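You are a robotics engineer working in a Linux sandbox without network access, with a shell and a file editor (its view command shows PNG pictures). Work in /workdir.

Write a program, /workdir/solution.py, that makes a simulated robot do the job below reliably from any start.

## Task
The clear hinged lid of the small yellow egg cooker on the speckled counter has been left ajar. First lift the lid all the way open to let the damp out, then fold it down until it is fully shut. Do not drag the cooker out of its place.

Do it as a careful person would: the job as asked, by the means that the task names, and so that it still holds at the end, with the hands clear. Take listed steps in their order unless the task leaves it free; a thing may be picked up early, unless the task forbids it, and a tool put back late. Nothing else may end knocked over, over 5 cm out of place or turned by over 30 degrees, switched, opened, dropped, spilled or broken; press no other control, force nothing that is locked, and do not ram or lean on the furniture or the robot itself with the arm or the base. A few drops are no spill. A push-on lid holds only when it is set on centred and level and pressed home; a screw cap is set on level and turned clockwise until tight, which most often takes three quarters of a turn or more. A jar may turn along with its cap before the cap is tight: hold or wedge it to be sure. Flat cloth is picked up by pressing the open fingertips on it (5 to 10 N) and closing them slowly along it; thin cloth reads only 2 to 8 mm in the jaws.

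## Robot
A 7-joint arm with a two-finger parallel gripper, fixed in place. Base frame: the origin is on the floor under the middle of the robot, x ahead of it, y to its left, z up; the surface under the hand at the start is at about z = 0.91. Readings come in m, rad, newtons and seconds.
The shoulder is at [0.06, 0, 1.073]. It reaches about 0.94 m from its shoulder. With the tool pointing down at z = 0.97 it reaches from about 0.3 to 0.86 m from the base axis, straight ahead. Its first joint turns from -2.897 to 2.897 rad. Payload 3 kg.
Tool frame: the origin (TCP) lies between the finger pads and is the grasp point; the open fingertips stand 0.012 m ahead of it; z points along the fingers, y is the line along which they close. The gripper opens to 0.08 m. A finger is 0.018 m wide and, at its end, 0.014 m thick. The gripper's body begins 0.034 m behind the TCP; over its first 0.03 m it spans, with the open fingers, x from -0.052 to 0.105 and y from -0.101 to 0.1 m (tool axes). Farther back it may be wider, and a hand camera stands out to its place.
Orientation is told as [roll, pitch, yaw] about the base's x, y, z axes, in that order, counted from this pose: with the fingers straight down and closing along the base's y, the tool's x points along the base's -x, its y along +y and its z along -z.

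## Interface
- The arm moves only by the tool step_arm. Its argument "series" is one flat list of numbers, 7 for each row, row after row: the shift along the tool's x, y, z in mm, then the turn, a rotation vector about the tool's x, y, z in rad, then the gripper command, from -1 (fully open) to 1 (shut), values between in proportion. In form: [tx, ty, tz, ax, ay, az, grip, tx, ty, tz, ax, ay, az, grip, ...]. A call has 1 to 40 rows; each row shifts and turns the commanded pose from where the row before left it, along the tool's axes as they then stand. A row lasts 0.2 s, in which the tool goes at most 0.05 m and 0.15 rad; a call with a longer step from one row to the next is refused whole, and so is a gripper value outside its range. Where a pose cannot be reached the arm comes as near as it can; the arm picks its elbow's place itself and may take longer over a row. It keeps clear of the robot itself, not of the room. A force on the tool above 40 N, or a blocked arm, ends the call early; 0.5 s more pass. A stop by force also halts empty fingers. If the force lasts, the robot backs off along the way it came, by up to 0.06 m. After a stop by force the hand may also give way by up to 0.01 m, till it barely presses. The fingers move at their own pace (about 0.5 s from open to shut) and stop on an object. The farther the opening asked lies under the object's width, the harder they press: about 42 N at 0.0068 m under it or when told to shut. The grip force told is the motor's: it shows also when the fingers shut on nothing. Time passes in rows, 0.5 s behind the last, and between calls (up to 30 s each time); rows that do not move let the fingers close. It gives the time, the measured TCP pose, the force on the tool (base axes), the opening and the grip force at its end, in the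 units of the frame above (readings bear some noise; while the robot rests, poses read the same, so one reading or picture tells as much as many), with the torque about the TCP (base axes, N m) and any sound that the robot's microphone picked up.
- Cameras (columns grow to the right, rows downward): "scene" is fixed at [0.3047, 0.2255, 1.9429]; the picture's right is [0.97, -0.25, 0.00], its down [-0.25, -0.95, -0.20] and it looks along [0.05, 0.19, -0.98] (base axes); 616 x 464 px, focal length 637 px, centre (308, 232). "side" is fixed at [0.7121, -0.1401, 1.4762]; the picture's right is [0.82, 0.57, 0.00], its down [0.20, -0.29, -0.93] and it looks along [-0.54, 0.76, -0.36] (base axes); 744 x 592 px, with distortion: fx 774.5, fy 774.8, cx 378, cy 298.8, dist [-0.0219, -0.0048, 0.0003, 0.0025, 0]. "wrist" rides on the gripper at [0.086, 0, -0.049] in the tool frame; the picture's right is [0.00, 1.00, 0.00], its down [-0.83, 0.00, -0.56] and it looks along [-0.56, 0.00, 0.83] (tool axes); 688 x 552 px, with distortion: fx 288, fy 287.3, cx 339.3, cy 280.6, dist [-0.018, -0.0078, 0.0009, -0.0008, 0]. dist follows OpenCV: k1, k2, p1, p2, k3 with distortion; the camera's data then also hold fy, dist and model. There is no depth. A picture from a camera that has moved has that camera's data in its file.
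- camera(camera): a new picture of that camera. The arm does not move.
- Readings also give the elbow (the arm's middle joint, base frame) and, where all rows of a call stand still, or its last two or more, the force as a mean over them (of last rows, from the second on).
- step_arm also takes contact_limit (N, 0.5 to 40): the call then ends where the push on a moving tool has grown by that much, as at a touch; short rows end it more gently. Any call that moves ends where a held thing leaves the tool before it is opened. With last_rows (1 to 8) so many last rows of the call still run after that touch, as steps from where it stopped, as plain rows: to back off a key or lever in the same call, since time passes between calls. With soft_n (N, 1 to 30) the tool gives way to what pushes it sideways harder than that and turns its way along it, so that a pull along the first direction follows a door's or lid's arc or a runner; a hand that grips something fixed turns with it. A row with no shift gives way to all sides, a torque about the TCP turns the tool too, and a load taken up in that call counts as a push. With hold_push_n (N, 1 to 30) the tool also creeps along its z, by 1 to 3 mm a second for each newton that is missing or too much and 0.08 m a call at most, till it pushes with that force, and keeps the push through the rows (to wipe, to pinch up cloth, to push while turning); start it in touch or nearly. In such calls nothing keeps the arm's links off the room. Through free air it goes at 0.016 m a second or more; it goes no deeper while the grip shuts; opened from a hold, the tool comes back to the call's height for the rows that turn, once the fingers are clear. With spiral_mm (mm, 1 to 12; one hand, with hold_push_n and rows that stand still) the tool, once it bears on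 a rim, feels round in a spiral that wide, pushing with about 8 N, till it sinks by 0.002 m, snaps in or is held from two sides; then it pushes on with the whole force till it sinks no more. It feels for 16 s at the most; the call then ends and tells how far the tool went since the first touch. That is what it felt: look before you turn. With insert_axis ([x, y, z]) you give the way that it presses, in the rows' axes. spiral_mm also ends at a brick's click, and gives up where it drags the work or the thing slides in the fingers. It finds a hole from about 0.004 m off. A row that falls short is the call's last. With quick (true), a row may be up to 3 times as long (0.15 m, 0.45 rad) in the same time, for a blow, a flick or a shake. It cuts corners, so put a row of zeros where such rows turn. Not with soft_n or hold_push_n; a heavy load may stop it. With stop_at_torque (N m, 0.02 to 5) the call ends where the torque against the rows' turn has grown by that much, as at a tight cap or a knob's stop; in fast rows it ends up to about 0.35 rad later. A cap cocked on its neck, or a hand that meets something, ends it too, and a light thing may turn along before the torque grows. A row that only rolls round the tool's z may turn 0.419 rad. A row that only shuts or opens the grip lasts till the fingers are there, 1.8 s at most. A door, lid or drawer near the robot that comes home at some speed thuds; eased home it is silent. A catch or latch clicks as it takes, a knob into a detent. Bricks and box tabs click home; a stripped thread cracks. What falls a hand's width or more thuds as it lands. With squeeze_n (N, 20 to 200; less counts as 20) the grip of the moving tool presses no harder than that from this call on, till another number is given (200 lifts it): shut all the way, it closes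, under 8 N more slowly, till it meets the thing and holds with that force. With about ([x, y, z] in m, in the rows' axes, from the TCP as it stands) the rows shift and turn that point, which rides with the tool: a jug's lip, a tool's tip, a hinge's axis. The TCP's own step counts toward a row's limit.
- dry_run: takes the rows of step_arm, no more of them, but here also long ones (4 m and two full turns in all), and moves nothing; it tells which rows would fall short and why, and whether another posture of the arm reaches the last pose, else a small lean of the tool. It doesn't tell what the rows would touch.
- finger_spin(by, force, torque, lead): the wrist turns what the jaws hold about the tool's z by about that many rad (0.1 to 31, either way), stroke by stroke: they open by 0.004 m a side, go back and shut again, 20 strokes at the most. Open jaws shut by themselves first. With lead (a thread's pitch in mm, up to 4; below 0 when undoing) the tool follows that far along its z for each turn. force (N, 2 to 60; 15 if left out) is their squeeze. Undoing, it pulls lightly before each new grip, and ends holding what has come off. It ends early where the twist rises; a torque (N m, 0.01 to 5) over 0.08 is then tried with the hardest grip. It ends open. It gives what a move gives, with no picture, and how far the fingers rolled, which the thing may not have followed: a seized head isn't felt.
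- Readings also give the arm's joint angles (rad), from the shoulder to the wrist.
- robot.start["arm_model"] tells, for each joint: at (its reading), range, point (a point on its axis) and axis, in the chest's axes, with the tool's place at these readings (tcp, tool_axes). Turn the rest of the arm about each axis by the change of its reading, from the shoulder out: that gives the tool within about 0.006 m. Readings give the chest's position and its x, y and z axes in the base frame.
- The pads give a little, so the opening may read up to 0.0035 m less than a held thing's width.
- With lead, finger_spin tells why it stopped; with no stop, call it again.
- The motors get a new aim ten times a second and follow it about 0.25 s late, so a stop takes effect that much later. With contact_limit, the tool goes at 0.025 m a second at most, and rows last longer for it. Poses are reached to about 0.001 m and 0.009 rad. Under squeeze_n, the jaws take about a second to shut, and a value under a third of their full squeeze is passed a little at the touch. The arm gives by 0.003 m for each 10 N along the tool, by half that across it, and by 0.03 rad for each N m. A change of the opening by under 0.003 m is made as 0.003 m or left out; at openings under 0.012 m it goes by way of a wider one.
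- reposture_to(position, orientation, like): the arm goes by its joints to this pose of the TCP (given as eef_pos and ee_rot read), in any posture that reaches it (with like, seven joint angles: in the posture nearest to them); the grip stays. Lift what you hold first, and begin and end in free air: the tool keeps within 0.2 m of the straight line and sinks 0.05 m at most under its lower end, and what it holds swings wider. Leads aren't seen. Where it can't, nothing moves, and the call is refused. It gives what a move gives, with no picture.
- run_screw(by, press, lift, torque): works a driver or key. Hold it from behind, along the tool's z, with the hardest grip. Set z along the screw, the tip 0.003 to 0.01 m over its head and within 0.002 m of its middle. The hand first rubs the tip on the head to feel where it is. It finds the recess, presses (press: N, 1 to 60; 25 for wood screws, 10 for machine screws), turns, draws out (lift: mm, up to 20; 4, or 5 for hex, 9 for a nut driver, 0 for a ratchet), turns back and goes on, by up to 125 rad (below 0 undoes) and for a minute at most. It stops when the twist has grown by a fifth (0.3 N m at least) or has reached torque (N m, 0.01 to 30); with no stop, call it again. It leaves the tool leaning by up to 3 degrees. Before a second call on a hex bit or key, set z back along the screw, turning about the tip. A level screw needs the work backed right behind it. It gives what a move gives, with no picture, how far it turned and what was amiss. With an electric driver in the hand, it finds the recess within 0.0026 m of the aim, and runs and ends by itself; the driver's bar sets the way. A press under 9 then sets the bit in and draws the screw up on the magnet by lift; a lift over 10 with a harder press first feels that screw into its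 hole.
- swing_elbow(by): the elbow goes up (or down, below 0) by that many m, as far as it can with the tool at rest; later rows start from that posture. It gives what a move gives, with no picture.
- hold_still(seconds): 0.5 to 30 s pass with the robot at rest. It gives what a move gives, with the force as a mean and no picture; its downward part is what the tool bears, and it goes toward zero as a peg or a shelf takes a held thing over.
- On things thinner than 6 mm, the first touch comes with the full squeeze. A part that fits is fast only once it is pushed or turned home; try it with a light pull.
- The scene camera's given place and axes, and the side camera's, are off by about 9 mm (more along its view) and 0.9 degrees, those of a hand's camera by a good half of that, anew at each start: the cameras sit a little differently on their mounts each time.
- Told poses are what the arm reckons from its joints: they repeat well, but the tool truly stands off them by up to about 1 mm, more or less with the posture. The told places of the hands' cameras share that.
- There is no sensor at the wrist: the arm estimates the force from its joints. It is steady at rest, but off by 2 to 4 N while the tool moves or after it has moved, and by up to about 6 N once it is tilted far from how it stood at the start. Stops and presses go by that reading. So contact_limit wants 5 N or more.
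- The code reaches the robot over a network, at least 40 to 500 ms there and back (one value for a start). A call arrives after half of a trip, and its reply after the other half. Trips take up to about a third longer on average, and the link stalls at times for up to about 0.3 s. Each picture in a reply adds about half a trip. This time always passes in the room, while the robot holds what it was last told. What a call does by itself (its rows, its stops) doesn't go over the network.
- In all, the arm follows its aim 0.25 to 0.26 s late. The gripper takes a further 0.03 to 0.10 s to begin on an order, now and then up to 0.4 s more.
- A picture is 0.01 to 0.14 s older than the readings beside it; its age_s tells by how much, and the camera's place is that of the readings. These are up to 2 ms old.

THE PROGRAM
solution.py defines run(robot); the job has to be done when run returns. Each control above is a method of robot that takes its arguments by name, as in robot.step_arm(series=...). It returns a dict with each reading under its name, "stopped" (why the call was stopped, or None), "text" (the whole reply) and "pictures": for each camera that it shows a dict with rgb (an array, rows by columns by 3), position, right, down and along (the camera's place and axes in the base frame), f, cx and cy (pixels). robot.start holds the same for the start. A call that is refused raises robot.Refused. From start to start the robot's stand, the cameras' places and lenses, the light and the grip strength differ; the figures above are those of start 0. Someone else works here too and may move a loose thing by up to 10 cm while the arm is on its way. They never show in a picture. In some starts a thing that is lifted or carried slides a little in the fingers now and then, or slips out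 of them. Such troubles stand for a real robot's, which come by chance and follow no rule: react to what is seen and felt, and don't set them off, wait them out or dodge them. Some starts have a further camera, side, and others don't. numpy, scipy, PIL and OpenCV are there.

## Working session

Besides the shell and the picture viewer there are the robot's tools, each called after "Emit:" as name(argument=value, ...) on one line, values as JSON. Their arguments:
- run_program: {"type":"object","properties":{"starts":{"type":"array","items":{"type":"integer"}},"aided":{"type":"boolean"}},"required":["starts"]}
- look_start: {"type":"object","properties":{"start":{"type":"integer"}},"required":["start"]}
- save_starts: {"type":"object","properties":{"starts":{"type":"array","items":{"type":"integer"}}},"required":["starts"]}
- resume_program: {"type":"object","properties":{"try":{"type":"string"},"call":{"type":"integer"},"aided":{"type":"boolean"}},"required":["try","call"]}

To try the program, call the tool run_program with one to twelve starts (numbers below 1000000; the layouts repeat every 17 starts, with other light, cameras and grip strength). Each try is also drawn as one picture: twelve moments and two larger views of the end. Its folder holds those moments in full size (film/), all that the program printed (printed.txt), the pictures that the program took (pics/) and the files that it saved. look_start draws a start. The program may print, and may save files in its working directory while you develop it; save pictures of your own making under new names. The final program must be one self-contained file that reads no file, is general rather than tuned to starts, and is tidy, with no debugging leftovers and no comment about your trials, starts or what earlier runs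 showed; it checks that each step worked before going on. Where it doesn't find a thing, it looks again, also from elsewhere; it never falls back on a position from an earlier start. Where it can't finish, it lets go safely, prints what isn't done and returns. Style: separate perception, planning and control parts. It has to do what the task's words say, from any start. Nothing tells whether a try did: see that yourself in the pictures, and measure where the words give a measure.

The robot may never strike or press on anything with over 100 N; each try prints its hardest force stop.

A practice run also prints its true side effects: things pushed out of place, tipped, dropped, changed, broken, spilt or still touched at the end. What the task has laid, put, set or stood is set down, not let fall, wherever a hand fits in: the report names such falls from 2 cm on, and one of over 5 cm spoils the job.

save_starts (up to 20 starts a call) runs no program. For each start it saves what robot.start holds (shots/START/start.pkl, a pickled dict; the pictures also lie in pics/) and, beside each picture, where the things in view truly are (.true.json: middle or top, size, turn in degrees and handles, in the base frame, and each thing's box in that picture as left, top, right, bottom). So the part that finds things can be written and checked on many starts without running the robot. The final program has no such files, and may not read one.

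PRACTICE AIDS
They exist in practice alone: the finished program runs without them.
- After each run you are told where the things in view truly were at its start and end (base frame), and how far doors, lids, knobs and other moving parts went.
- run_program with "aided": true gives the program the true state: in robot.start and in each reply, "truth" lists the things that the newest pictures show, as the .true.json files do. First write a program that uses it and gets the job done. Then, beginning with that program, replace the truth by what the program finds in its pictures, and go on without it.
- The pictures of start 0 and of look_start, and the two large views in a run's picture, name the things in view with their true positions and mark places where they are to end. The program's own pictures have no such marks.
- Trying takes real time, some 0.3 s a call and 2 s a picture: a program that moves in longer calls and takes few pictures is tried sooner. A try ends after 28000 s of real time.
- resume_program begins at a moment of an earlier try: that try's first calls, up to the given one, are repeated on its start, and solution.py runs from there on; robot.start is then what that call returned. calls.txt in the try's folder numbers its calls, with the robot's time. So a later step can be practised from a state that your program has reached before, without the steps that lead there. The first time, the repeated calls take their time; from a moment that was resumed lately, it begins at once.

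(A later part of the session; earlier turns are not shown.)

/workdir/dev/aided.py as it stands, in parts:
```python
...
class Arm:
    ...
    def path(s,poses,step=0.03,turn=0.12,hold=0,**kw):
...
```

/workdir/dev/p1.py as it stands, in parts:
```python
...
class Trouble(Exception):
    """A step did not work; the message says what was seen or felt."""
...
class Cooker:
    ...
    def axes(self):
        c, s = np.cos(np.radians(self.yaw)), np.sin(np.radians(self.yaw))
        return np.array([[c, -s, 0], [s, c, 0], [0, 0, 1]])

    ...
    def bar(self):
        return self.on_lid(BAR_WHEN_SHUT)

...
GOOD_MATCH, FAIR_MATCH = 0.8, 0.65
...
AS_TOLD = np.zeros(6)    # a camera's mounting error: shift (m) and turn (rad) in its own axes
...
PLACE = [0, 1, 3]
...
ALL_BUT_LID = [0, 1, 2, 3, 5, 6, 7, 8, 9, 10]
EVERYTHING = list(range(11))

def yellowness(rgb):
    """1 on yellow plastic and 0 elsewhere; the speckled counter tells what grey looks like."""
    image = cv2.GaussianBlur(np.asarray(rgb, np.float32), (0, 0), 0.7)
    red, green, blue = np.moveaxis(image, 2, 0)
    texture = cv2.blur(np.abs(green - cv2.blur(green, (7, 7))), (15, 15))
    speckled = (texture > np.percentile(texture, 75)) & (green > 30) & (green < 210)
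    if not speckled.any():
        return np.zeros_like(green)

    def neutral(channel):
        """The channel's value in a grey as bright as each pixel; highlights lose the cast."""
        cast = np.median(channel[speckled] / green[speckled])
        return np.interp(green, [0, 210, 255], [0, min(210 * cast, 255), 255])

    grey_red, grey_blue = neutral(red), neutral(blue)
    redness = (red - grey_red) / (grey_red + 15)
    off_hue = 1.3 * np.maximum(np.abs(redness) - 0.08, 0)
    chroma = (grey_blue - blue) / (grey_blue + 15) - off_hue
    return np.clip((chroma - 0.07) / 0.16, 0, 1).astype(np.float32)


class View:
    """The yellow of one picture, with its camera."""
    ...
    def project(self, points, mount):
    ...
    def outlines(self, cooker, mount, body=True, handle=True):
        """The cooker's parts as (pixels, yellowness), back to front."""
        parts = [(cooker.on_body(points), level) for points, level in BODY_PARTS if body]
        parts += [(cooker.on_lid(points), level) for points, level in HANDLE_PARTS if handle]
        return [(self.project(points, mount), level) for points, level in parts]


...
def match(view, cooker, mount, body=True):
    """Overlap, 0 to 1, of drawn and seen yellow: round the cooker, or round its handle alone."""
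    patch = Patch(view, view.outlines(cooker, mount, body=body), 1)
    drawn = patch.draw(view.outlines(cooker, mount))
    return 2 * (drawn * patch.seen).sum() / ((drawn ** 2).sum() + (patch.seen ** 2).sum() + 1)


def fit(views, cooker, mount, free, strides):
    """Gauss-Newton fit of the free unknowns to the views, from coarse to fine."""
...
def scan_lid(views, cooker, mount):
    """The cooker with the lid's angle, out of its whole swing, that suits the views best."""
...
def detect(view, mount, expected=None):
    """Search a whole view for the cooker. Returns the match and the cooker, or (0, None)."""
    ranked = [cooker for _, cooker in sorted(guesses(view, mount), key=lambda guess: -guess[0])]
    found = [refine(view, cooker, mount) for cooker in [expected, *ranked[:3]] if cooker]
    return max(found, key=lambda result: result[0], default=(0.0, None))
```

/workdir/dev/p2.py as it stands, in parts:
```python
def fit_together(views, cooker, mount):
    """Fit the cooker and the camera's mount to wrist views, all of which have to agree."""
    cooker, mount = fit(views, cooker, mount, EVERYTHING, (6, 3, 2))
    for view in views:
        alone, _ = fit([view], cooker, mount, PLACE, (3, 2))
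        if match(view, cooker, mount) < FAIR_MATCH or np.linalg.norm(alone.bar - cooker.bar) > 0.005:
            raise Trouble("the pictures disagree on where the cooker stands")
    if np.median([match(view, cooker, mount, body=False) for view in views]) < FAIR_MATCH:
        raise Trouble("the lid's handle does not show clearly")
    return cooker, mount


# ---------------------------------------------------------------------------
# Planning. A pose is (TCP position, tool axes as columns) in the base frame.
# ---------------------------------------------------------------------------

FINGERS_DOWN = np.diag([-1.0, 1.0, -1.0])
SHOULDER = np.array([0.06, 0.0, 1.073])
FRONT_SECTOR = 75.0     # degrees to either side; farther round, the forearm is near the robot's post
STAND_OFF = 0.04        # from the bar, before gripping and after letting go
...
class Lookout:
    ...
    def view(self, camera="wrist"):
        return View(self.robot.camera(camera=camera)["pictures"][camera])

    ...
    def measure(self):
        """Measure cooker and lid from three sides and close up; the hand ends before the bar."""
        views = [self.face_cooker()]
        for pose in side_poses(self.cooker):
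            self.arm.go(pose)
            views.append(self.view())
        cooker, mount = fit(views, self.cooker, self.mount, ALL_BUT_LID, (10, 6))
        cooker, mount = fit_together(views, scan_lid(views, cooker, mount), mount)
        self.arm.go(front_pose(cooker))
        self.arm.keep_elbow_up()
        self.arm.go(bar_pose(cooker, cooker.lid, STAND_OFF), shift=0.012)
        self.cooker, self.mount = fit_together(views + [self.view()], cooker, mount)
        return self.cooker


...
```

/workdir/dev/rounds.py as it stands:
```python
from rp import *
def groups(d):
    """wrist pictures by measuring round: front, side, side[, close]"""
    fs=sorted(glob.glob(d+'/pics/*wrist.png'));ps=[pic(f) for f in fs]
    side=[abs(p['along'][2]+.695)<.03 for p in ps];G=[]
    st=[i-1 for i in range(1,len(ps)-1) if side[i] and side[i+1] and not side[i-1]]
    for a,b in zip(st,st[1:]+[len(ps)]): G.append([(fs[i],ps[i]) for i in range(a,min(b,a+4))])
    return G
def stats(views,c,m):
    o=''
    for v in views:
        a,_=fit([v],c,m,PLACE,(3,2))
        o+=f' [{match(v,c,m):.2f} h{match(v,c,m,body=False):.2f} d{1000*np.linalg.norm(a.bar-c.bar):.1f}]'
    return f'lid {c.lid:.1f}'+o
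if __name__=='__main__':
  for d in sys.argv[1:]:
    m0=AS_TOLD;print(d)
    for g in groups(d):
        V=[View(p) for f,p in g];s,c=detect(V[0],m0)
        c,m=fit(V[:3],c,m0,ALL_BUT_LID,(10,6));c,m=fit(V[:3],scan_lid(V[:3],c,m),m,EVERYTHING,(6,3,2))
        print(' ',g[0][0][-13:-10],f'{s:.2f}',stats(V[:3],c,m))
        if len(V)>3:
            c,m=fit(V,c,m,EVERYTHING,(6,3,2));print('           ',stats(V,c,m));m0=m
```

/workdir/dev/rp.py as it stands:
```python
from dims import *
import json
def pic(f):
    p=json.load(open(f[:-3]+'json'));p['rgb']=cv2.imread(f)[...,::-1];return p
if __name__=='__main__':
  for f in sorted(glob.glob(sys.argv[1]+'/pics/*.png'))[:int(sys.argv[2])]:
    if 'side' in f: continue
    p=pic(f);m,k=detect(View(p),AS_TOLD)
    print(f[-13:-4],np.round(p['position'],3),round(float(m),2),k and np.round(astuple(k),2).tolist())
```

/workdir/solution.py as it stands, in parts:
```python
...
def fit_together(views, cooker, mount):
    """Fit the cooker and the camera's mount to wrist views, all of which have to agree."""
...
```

View /workdir/dev/ov212.png

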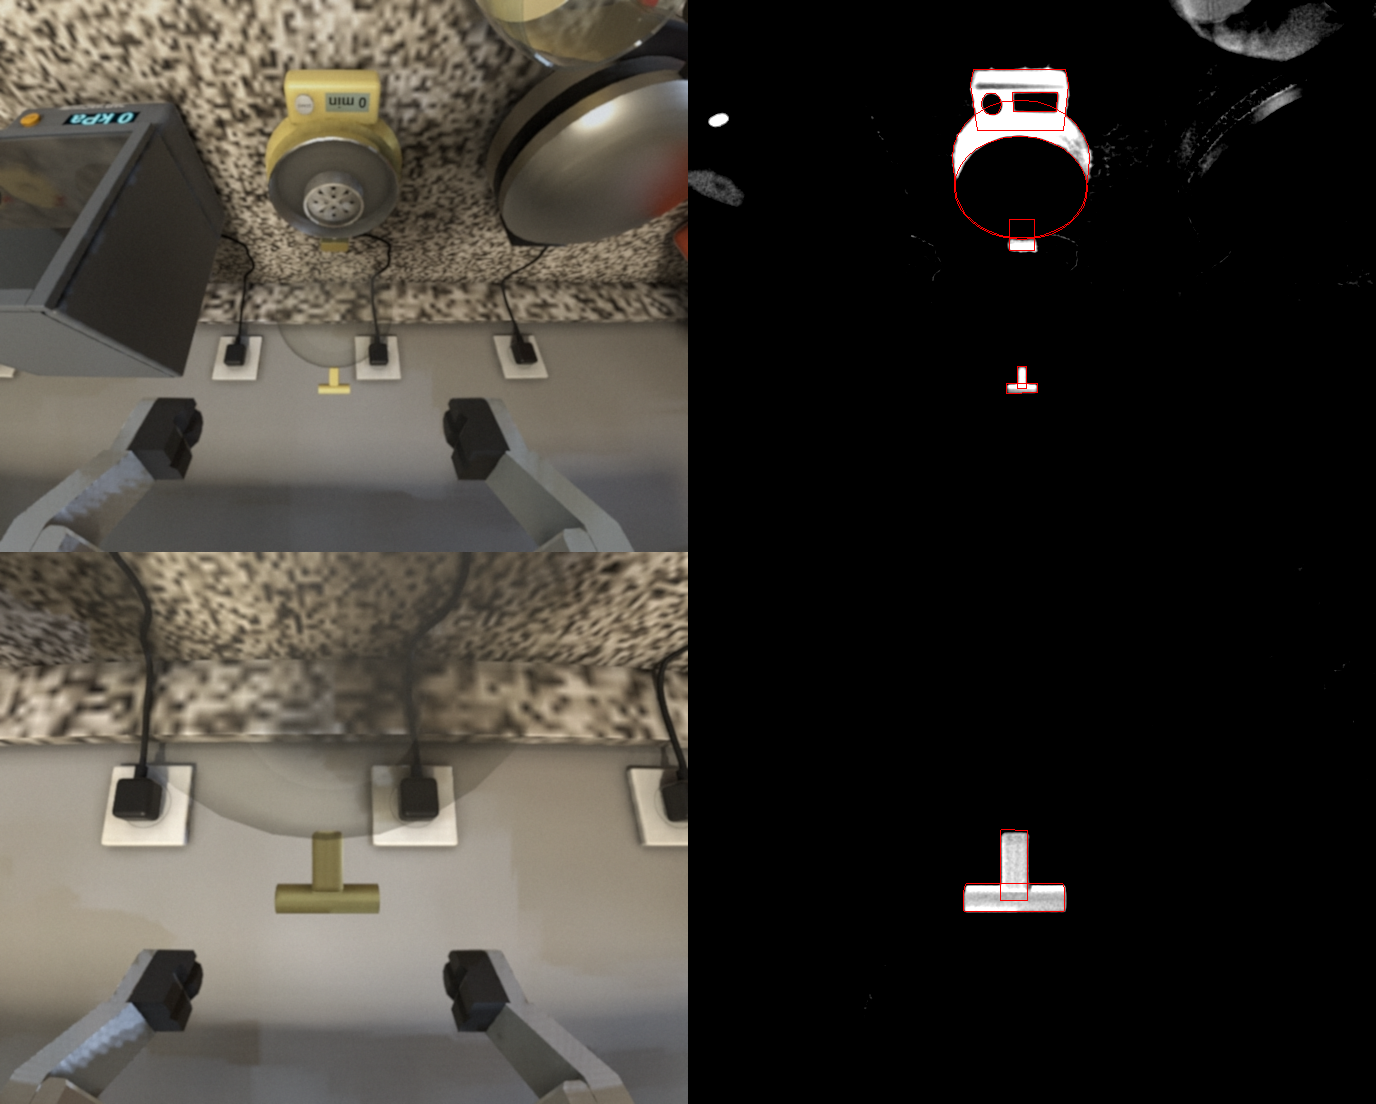

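```bash
cd /workdir && python - <<'E'
def sub(path,old,new):
    s=open(path).read();assert s.count(old)==1,(path,old,s.count(old));open(path,'w').write(s.replace(old,new))
sub('dev/p2.py','''        if match(view, cooker, mount) < FAIR_MATCH or np.linalg.norm(alone.bar - cooker.bar) > 0.005:
''','''        across = (alone.bar - cooker.bar) @ view.axes[:, :2]    # one view tells little of depth
        if match(view, cooker, mount) < FAIR_MATCH or np.linalg.norm(across) > 0.005:
''')
E
cat dev/p1.py dev/p2.py > solution.py
cat > /tmp/mg.py <<'E'
import sys;sys.path.insert(0,'/workdir/dev')
from rounds import *
import inspect
src=inspect.getsource(yellowness).replace('np.clip((chroma - 0.07) / 0.16, 0, 1).astype(np.float32)','chroma,redness,off_hue').replace('def yellowness','def raw');exec(src)
for d in sys.argv[1:]:
    m0=AS_TOLD;o=d[5:]
    G=groups(d)
    for g in [G[0],G[1],G[-1]]:
        V=[View(p) for f,p in g];s,c=detect(V[0],m0)
        c,m=fit(V[:3],c,m0,ALL_BUT_LID,(10,6));c,m=fit(V[:3],scan_lid(V[:3],c,m),m,EVERYTHING,(6,3,2));l3=c.lid
        c,m=fit(V,c,m,EVERYTHING,(6,3,2));m0=m
        ac=max(np.linalg.norm((fit([v],c,m,PLACE,(3,2))[0].bar-c.bar)@v.axes[:,:2]) for v in V)
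        M=np.zeros(V[3].yellow.shape,np.uint8)
        for px,l in V[3].outlines(c,m,body=False): cv2.fillConvexPoly(M,cv2.convexHull(px.astype(np.int32)),1)
        M=cv2.erode(M,np.ones((7,7)))>0;ch,re,oh=raw(g[3][1]['rgb'])
        o+=f' | {l3:.1f}>{c.lid:.1f} ac{ac*1000:.1f} chroma {np.median(ch[M]):.2f} red {np.median(re[M]):.2f}'
    print(o,flush=True)
E
ls -d runs/016_* runs/015_* runs/008_start10? runs/007* runs/013_start? | xargs -P 2 -n 8 python /tmp/mg.py
```

```text
008_start108 | 30.2>30.1 ac0.2 chroma 0.26 red 0.02 | 105.1>105.5 ac0.6 chroma 0.26 red 0.03 | 0.1>0.1 ac0.4 chroma 0.28 red 0.05
007_start21 | 30.4>30.1 ac0.2 chroma 0.25 red -0.00 | 106.7>105.9 ac0.5 chroma 0.25 red 0.01 | 0.1>0.1 ac0.3 chroma 0.27 red 0.01
008_start109 | 30.4>30.1 ac0.4 chroma 0.25 red -0.02 | 105.4>105.6 ac0.4 chroma 0.24 red 0.01 | 0.3>0.1 ac0.5 chroma 0.25 red 0.00
008_start101 | 30.4>30.0 ac0.3 chroma 0.28 red 0.02 | 105.5>105.7 ac0.6 chroma 0.28 red 0.03 | 0.4>0.1 ac0.7 chroma 0.28 red 0.03
013_start1 | 30.4>30.1 ac0.3 chroma 0.23 red -0.02 | 62.2>62.3 ac0.2 chroma 0.24 red -0.02 | 0.2>0.1 ac0.6 chroma 0.24 red -0.01
008_start102 | 30.2>29.9 ac0.2 chroma 0.28 red 0.02 | 105.3>105.4 ac0.4 chroma 0.27 red 0.04 | 0.1>0.1 ac0.6 chroma 0.30 red 0.04
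013_start2 | 30.2>30.0 ac0.3 chroma 0.29 red 0.02 | 62.3>62.4 ac0.1 chroma 0.28 red 0.01 | 0.2>0.0 ac0.4 chroma 0.29 red 0.03
008_start103 | 30.2>30.1 ac0.3 chroma 0.25 red 0.02 | 105.3>105.9 ac0.9 chroma 0.25 red 0.02 | 0.1>0.1 ac0.3 chroma 0.26 red 0.03
013_start3 | 30.4>30.3 ac0.3 chroma 0.21 red -0.04 | 62.1>62.3 ac0.3 chroma 0.22 red -0.03 | 0.3>0.1 ac0.4 chroma 0.24 red -0.01
008_start104 | 30.3>30.0 ac0.1 chroma 0.27 red 0.02 | 104.4>105.3 ac0.8 chroma 0.27 red 0.02 | 0.2>0.1 ac0.4 chroma 0.26 red 0.02
015_start110 | 30.2>30.0 ac0.2 chroma 0.27 red 0.01 | 105.1>105.7 ac0.5 chroma 0.26 red 0.02 | 0.1>0.1 ac0.2 chroma 0.27 red 0.02
008_start105 | 30.6>30.3 ac0.5 chroma 0.19 red -0.05 | 105.3>105.5 ac0.6 chroma 0.22 red -0.03 | 0.5>-0.0 ac0.9 chroma 0.21 red -0.04
015_start1717 | 30.3>30.1 ac0.2 chroma 0.22 red -0.03 | 105.5>105.9 ac0.6 chroma 0.22 red -0.02 | 0.1>0.1 ac0.4 chroma 0.23 red -0.01
008_start106 | 30.2>30.1 ac0.2 chroma 0.23 red -0.03 | 105.1>105.7 ac0.5 chroma 0.24 red -0.02 | 0.0>0.1 ac0.2 chroma 0.24 red -0.02
015_start1772 | 30.4>30.2 ac0.2 chroma 0.24 red -0.03 | 105.3>105.5 ac0.5 chroma 0.24 red -0.02 | 0.2>-0.0 ac0.4 chroma 0.24 red -0.02
008_start107 | 30.4>30.2 ac0.3 chroma 0.21 red -0.04 | 105.0>105.6 ac0.9 chroma 0.22 red -0.02 | 0.2>0.0 ac0.7 chroma 0.22 red -0.02
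015_start1806 | 30.3>30.1 ac0.3 chroma 0.23 red -0.03 | 105.3>105.7 ac0.7 chroma 0.24 red -0.02 | 0.3>0.1 ac0.4 chroma 0.23 red -0.02
016_start208 | 30.6>30.5 ac0.7 chroma 0.18 red -0.05 | 105.3>105.5 ac1.1 chroma 0.21 red -0.04 | 0.5>0.1 ac1.3 chroma 0.19 red -0.04
016_start201 | 30.1>30.0 ac0.2 chroma 0.27 red 0.01 | 105.3>105.6 ac0.4 chroma 0.27 red 0.03 | 0.1>0.1 ac0.3 chroma 0.28 red 0.02
016_start209 | 30.2>30.0 ac0.2 chroma 0.25 red -0.00 | 105.2>105.7 ac0.7 chroma 0.25 red 0.00 | 0.2>0.1 ac0.5 chroma 0.24 red 0.00
016_start202 | 30.4>30.2 ac0.2 chroma 0.23 red -0.00 | 105.2>105.6 ac0.5 chroma 0.21 red 0.01 | 0.2>0.1 ac0.4 chroma 0.25 red 0.02
016_start210 | 30.3>30.0 ac0.2 chroma 0.30 red 0.07 | 104.9>105.4 ac0.7 chroma 0.29 red 0.07 | 0.2>0.1 ac0.4 chroma 0.30 red 0.07
016_start203 | 30.2>30.1 ac0.2 chroma 0.28 red 0.01 | 105.1>105.3 ac0.3 chroma 0.27 red 0.03 | 0.1>0.1 ac0.3 chroma 0.27 red 0.02
016_start211 | 30.4>30.4 ac0.3 chroma 0.22 red -0.04 | 105.2>105.3 ac0.4 chroma 0.24 red -0.02 | 0.3>0.2 ac0.5 chroma 0.23 red -0.02
016_start204 | 30.5>30.3 ac0.2 chroma 0.20 red -0.04 | 105.6>106.0 ac0.8 chroma 0.22 red -0.03 | 0.3>0.0 ac0.6 chroma 0.22 red -0.02
016_start212 | 30.6>30.4 ac0.4 chroma 0.21 red -0.02 | 104.9>105.9 ac1.1 chroma 0.20 red -0.00 | 0.3>-0.0 ac1.4 chroma 0.22 red -0.01
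016_start205 | 30.3>30.0 ac0.3 chroma 0.23 red -0.02 | 105.3>105.6 ac0.6 chroma 0.25 red -0.01 | 0.2>0.1 ac0.4 chroma 0.24 red -0.01
016_start206 | 30.5>30.2 ac0.5 chroma 0.22 red -0.04 | 106.1>106.6 ac0.8 chroma 0.22 red -0.03 | 0.3>-0.0 ac1.0 chroma 0.21 red -0.03
016_start207 | 30.4>30.3 ac0.3 chroma 0.19 red -0.04 | 105.4>105.7 ac0.6 chroma 0.23 red 0.00 | 0.2>-0.0 ac0.7 chroma 0.19 red -0.03
```

```bash
cd /workdir && cat > /tmp/sh.py <<'E'
import sys;sys.path.insert(0,'/workdir/dev')
from rounds import groups
sys.path.insert(0,'/workdir')
from solution import *
import copy
G=groups('runs/016_start203')
for g in G[:2]:
    V=[View(p) for f,p in g];s,c=detect(V[0],AS_TOLD)
    c,m=fit(V[:3],c,AS_TOLD,ALL_BUT_LID,(10,6));c,m=fit_together(V[:3],scan_lid(V[:3],c,m),m);ref,_=fit_together(V,c,m)
    for d in [(.01,0),(-.01,0),(0,.01),(.02,0),(-.02,0),(0,.02),(.05,0),(-.05,0),(0,.05),(.1,0)]:
        d=np.r_[d,0];v=copy.copy(V[3]);v.position=v.position-d
        try: k,_=fit_together(V[:3]+[v],c,m);r=f'accepted, bar off by {((k.bar-ref.bar-d)*1000).round(0)} mm'
        except Trouble as t: r='caught'
        print(round(ref.lid),d[:2],r)
E
python /tmp/sh.py
```

```text
30 [0.01 0.  ] accepted, bar off by [-8.  0.  1.] mm
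30 [-0.01  0.  ] accepted, bar off by [ 9. -0.  0.] mm
30 [0.   0.01] accepted, bar off by [ 0. -8.  1.] mm
30 [0.02 0.  ] accepted, bar off by [-16.   1.   1.] mm
30 [-0.02  0.  ] accepted, bar off by [20.  0.  2.] mm
30 [0.   0.02] caught
30 [0.05 0.  ] caught
30 [-0.05  0.  ] caught
30 [0.   0.05] caught
30 [0.1 0. ] caught
105 [0.01 0.  ] accepted, bar off by [-14.  -0.   1.] mm
105 [-0.01  0.  ] accepted, bar off by [14.  0. -0.] mm
105 [0.   0.01] accepted, bar off by [  0. -15.   0.] mm
105 [0.02 0.  ] accepted, bar off by [-26.   0.   1.] mm
105 [-0.02  0.  ] accepted, bar off by [27.  0. -0.] mm
105 [0.   0.02] caught
105 [0.05 0.  ] caught
105 [-0.05  0.  ] caught
105 [0.   0.05] caught
105 [0.1 0. ] caught
```

```bash
cd /workdir && cat > /tmp/mj.py <<'E'
import sys;sys.path.insert(0,'/workdir/dev')
from rounds import *
import copy
for d in sys.argv[1:]:
    m0=AS_TOLD;o=d[5:]
    G=groups(d)
    for i,g in enumerate([G[0],G[1],G[-1]]):
        V=[View(p) for f,p in g];s,c=detect(V[0],m0)
        c,m=fit(V[:3],c,m0,ALL_BUT_LID,(10,6));c3,m3=fit(V[:3],scan_lid(V[:3],c,m),m,EVERYTHING,(6,3,2))
        def meas(v):
            c,m=fit(V[:3]+[v],c3,m3,EVERYTHING,(6,3,2))
            px=np.linalg.norm(v.project(c.bar[None],m)-v.project(c3.bar[None],m3))
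            return m,f'{1000*np.linalg.norm((m-m3)[:3]):.0f}mm/{px:.0f}px'
        m0,t=meas(V[3]);o+=' | '+t
        if d[-3:] in('203','212') and i<2:
            for s in [(.01,0),(-.01,0),(0,.01),(.02,0),(-.02,0)]:
                v=copy.copy(V[3]);v.position=v.position-c3.axes@np.r_[s,0];o+=f' {s}:'+meas(v)[1]
    print(o,flush=True)
E
ls -d runs/016_* runs/015_* runs/008_start10? runs/007* runs/013_start? | xargs -P 2 -n 8 python /tmp/mj.py
```

```text
008_start108 | 1mm/1px | 2mm/3px | 1mm/3px
007_start21 | 2mm/1px | 2mm/7px | 1mm/3px
008_start109 | 1mm/1px | 1mm/3px | 3mm/4px
008_start101 | 3mm/2px | 1mm/3px | 3mm/3px
013_start1 | 2mm/1px | 1mm/2px | 2mm/3px
008_start102 | 2mm/2px | 1mm/3px | 2mm/2px
013_start2 | 2mm/2px | 1mm/2px | 2mm/3px
008_start103 | 1mm/1px | 1mm/2px | 1mm/2px
013_start3 | 2mm/2px | 1mm/2px | 2mm/2px
008_start104 | 2mm/1px | 1mm/1px | 1mm/1px
015_start110 | 1mm/1px | 1mm/2px | 1mm/1px
008_start105 | 2mm/1px | 3mm/6px | 3mm/2px
015_start1717 | 1mm/0px | 1mm/2px | 1mm/1px
008_start106 | 0mm/1px | 2mm/4px | 1mm/1px
015_start1772 | 1mm/1px | 1mm/4px | 2mm/1px
008_start107 | 1mm/1px | 2mm/3px | 1mm/1px
015_start1806 | 1mm/0px | 2mm/3px | 2mm/2px
016_start208 | 2mm/2px | 3mm/9px | 3mm/2px
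016_start201 | 1mm/1px | 1mm/2px | 2mm/2px
016_start209 | 1mm/1px | 1mm/2px | 1mm/1px
016_start202 | 1mm/2px | 2mm/3px | 1mm/2px
016_start210 | 2mm/1px | 1mm/2px | 2mm/2px
016_start211 | 1mm/1px | 2mm/3px | 3mm/3px
016_start203 | 1mm/1px (0.01, 0):17mm/8px (-0.01, 0):18mm/11px (0, 0.01):19mm/25px (0.02, 0):31mm/16px (-0.02, 0):34mm/23px | 1mm/2px (0.01, 0):1mm/2px (-0.01, 0):2mm/2px (0, 0.01):8mm/22px (0.02, 0):2mm/2px (-0.02, 0):2mm/2px | 1mm/1px
016_start204 | 1mm/1px | 1mm/3px | 4mm/4px
016_start205 | 1mm/1px | 0mm/1px | 2mm/0px
016_start212 | 1mm/1px (0.01, 0):17mm/8px (-0.01, 0):18mm/10px (0, 0.01):19mm/24px (0.02, 0):31mm/16px (-0.02, 0):36mm/22px | 1mm/2px (0.01, 0):1mm/2px (-0.01, 0):2mm/2px (0, 0.01):9mm/24px (0.02, 0):2mm/2px (-0.02, 0):2mm/2px | 2mm/1px
016_start206 | 2mm/1px | 1mm/2px | 3mm/3px
016_start207 | 1mm/1px | 3mm/6px | 3mm/2px
```

```bash
cd /workdir && python - <<'E'
def sub(path,old,new):
    s=open(path).read();assert s.count(old)==1,(path,old,s.count(old));open(path,'w').write(s.replace(old,new))
p='dev/p2.py'
sub(p,'''        raise Trouble("the lid's handle does not show clearly")
    return cooker, mount
''','''        raise Trouble("the lid's handle does not show clearly")
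    return cooker, mount


def add_close_up(views, close_up, cooker, mount):
    """Sharpen a fit by a near view of the handle; a moved cooker shows as a jump of the mount."""
    cooker, new_mount = fit_together([*views, close_up], cooker, mount)
    if np.linalg.norm(new_mount[:3] - mount[:3]) > 0.01:
        raise Trouble("close up, the handle is not where it was expected")
    return cooker, new_mount
''')
sub(p,'''fit_together(views + [self.view()], cooker, mount)''','''add_close_up(views, self.view(), cooker, mount)''')
E
cat dev/p1.py dev/p2.py > solution.py && python -c "import solution" && md5sum solution.py
```

```text
c52ec405d5e8336be645490ba5dc40de  solution.py
```

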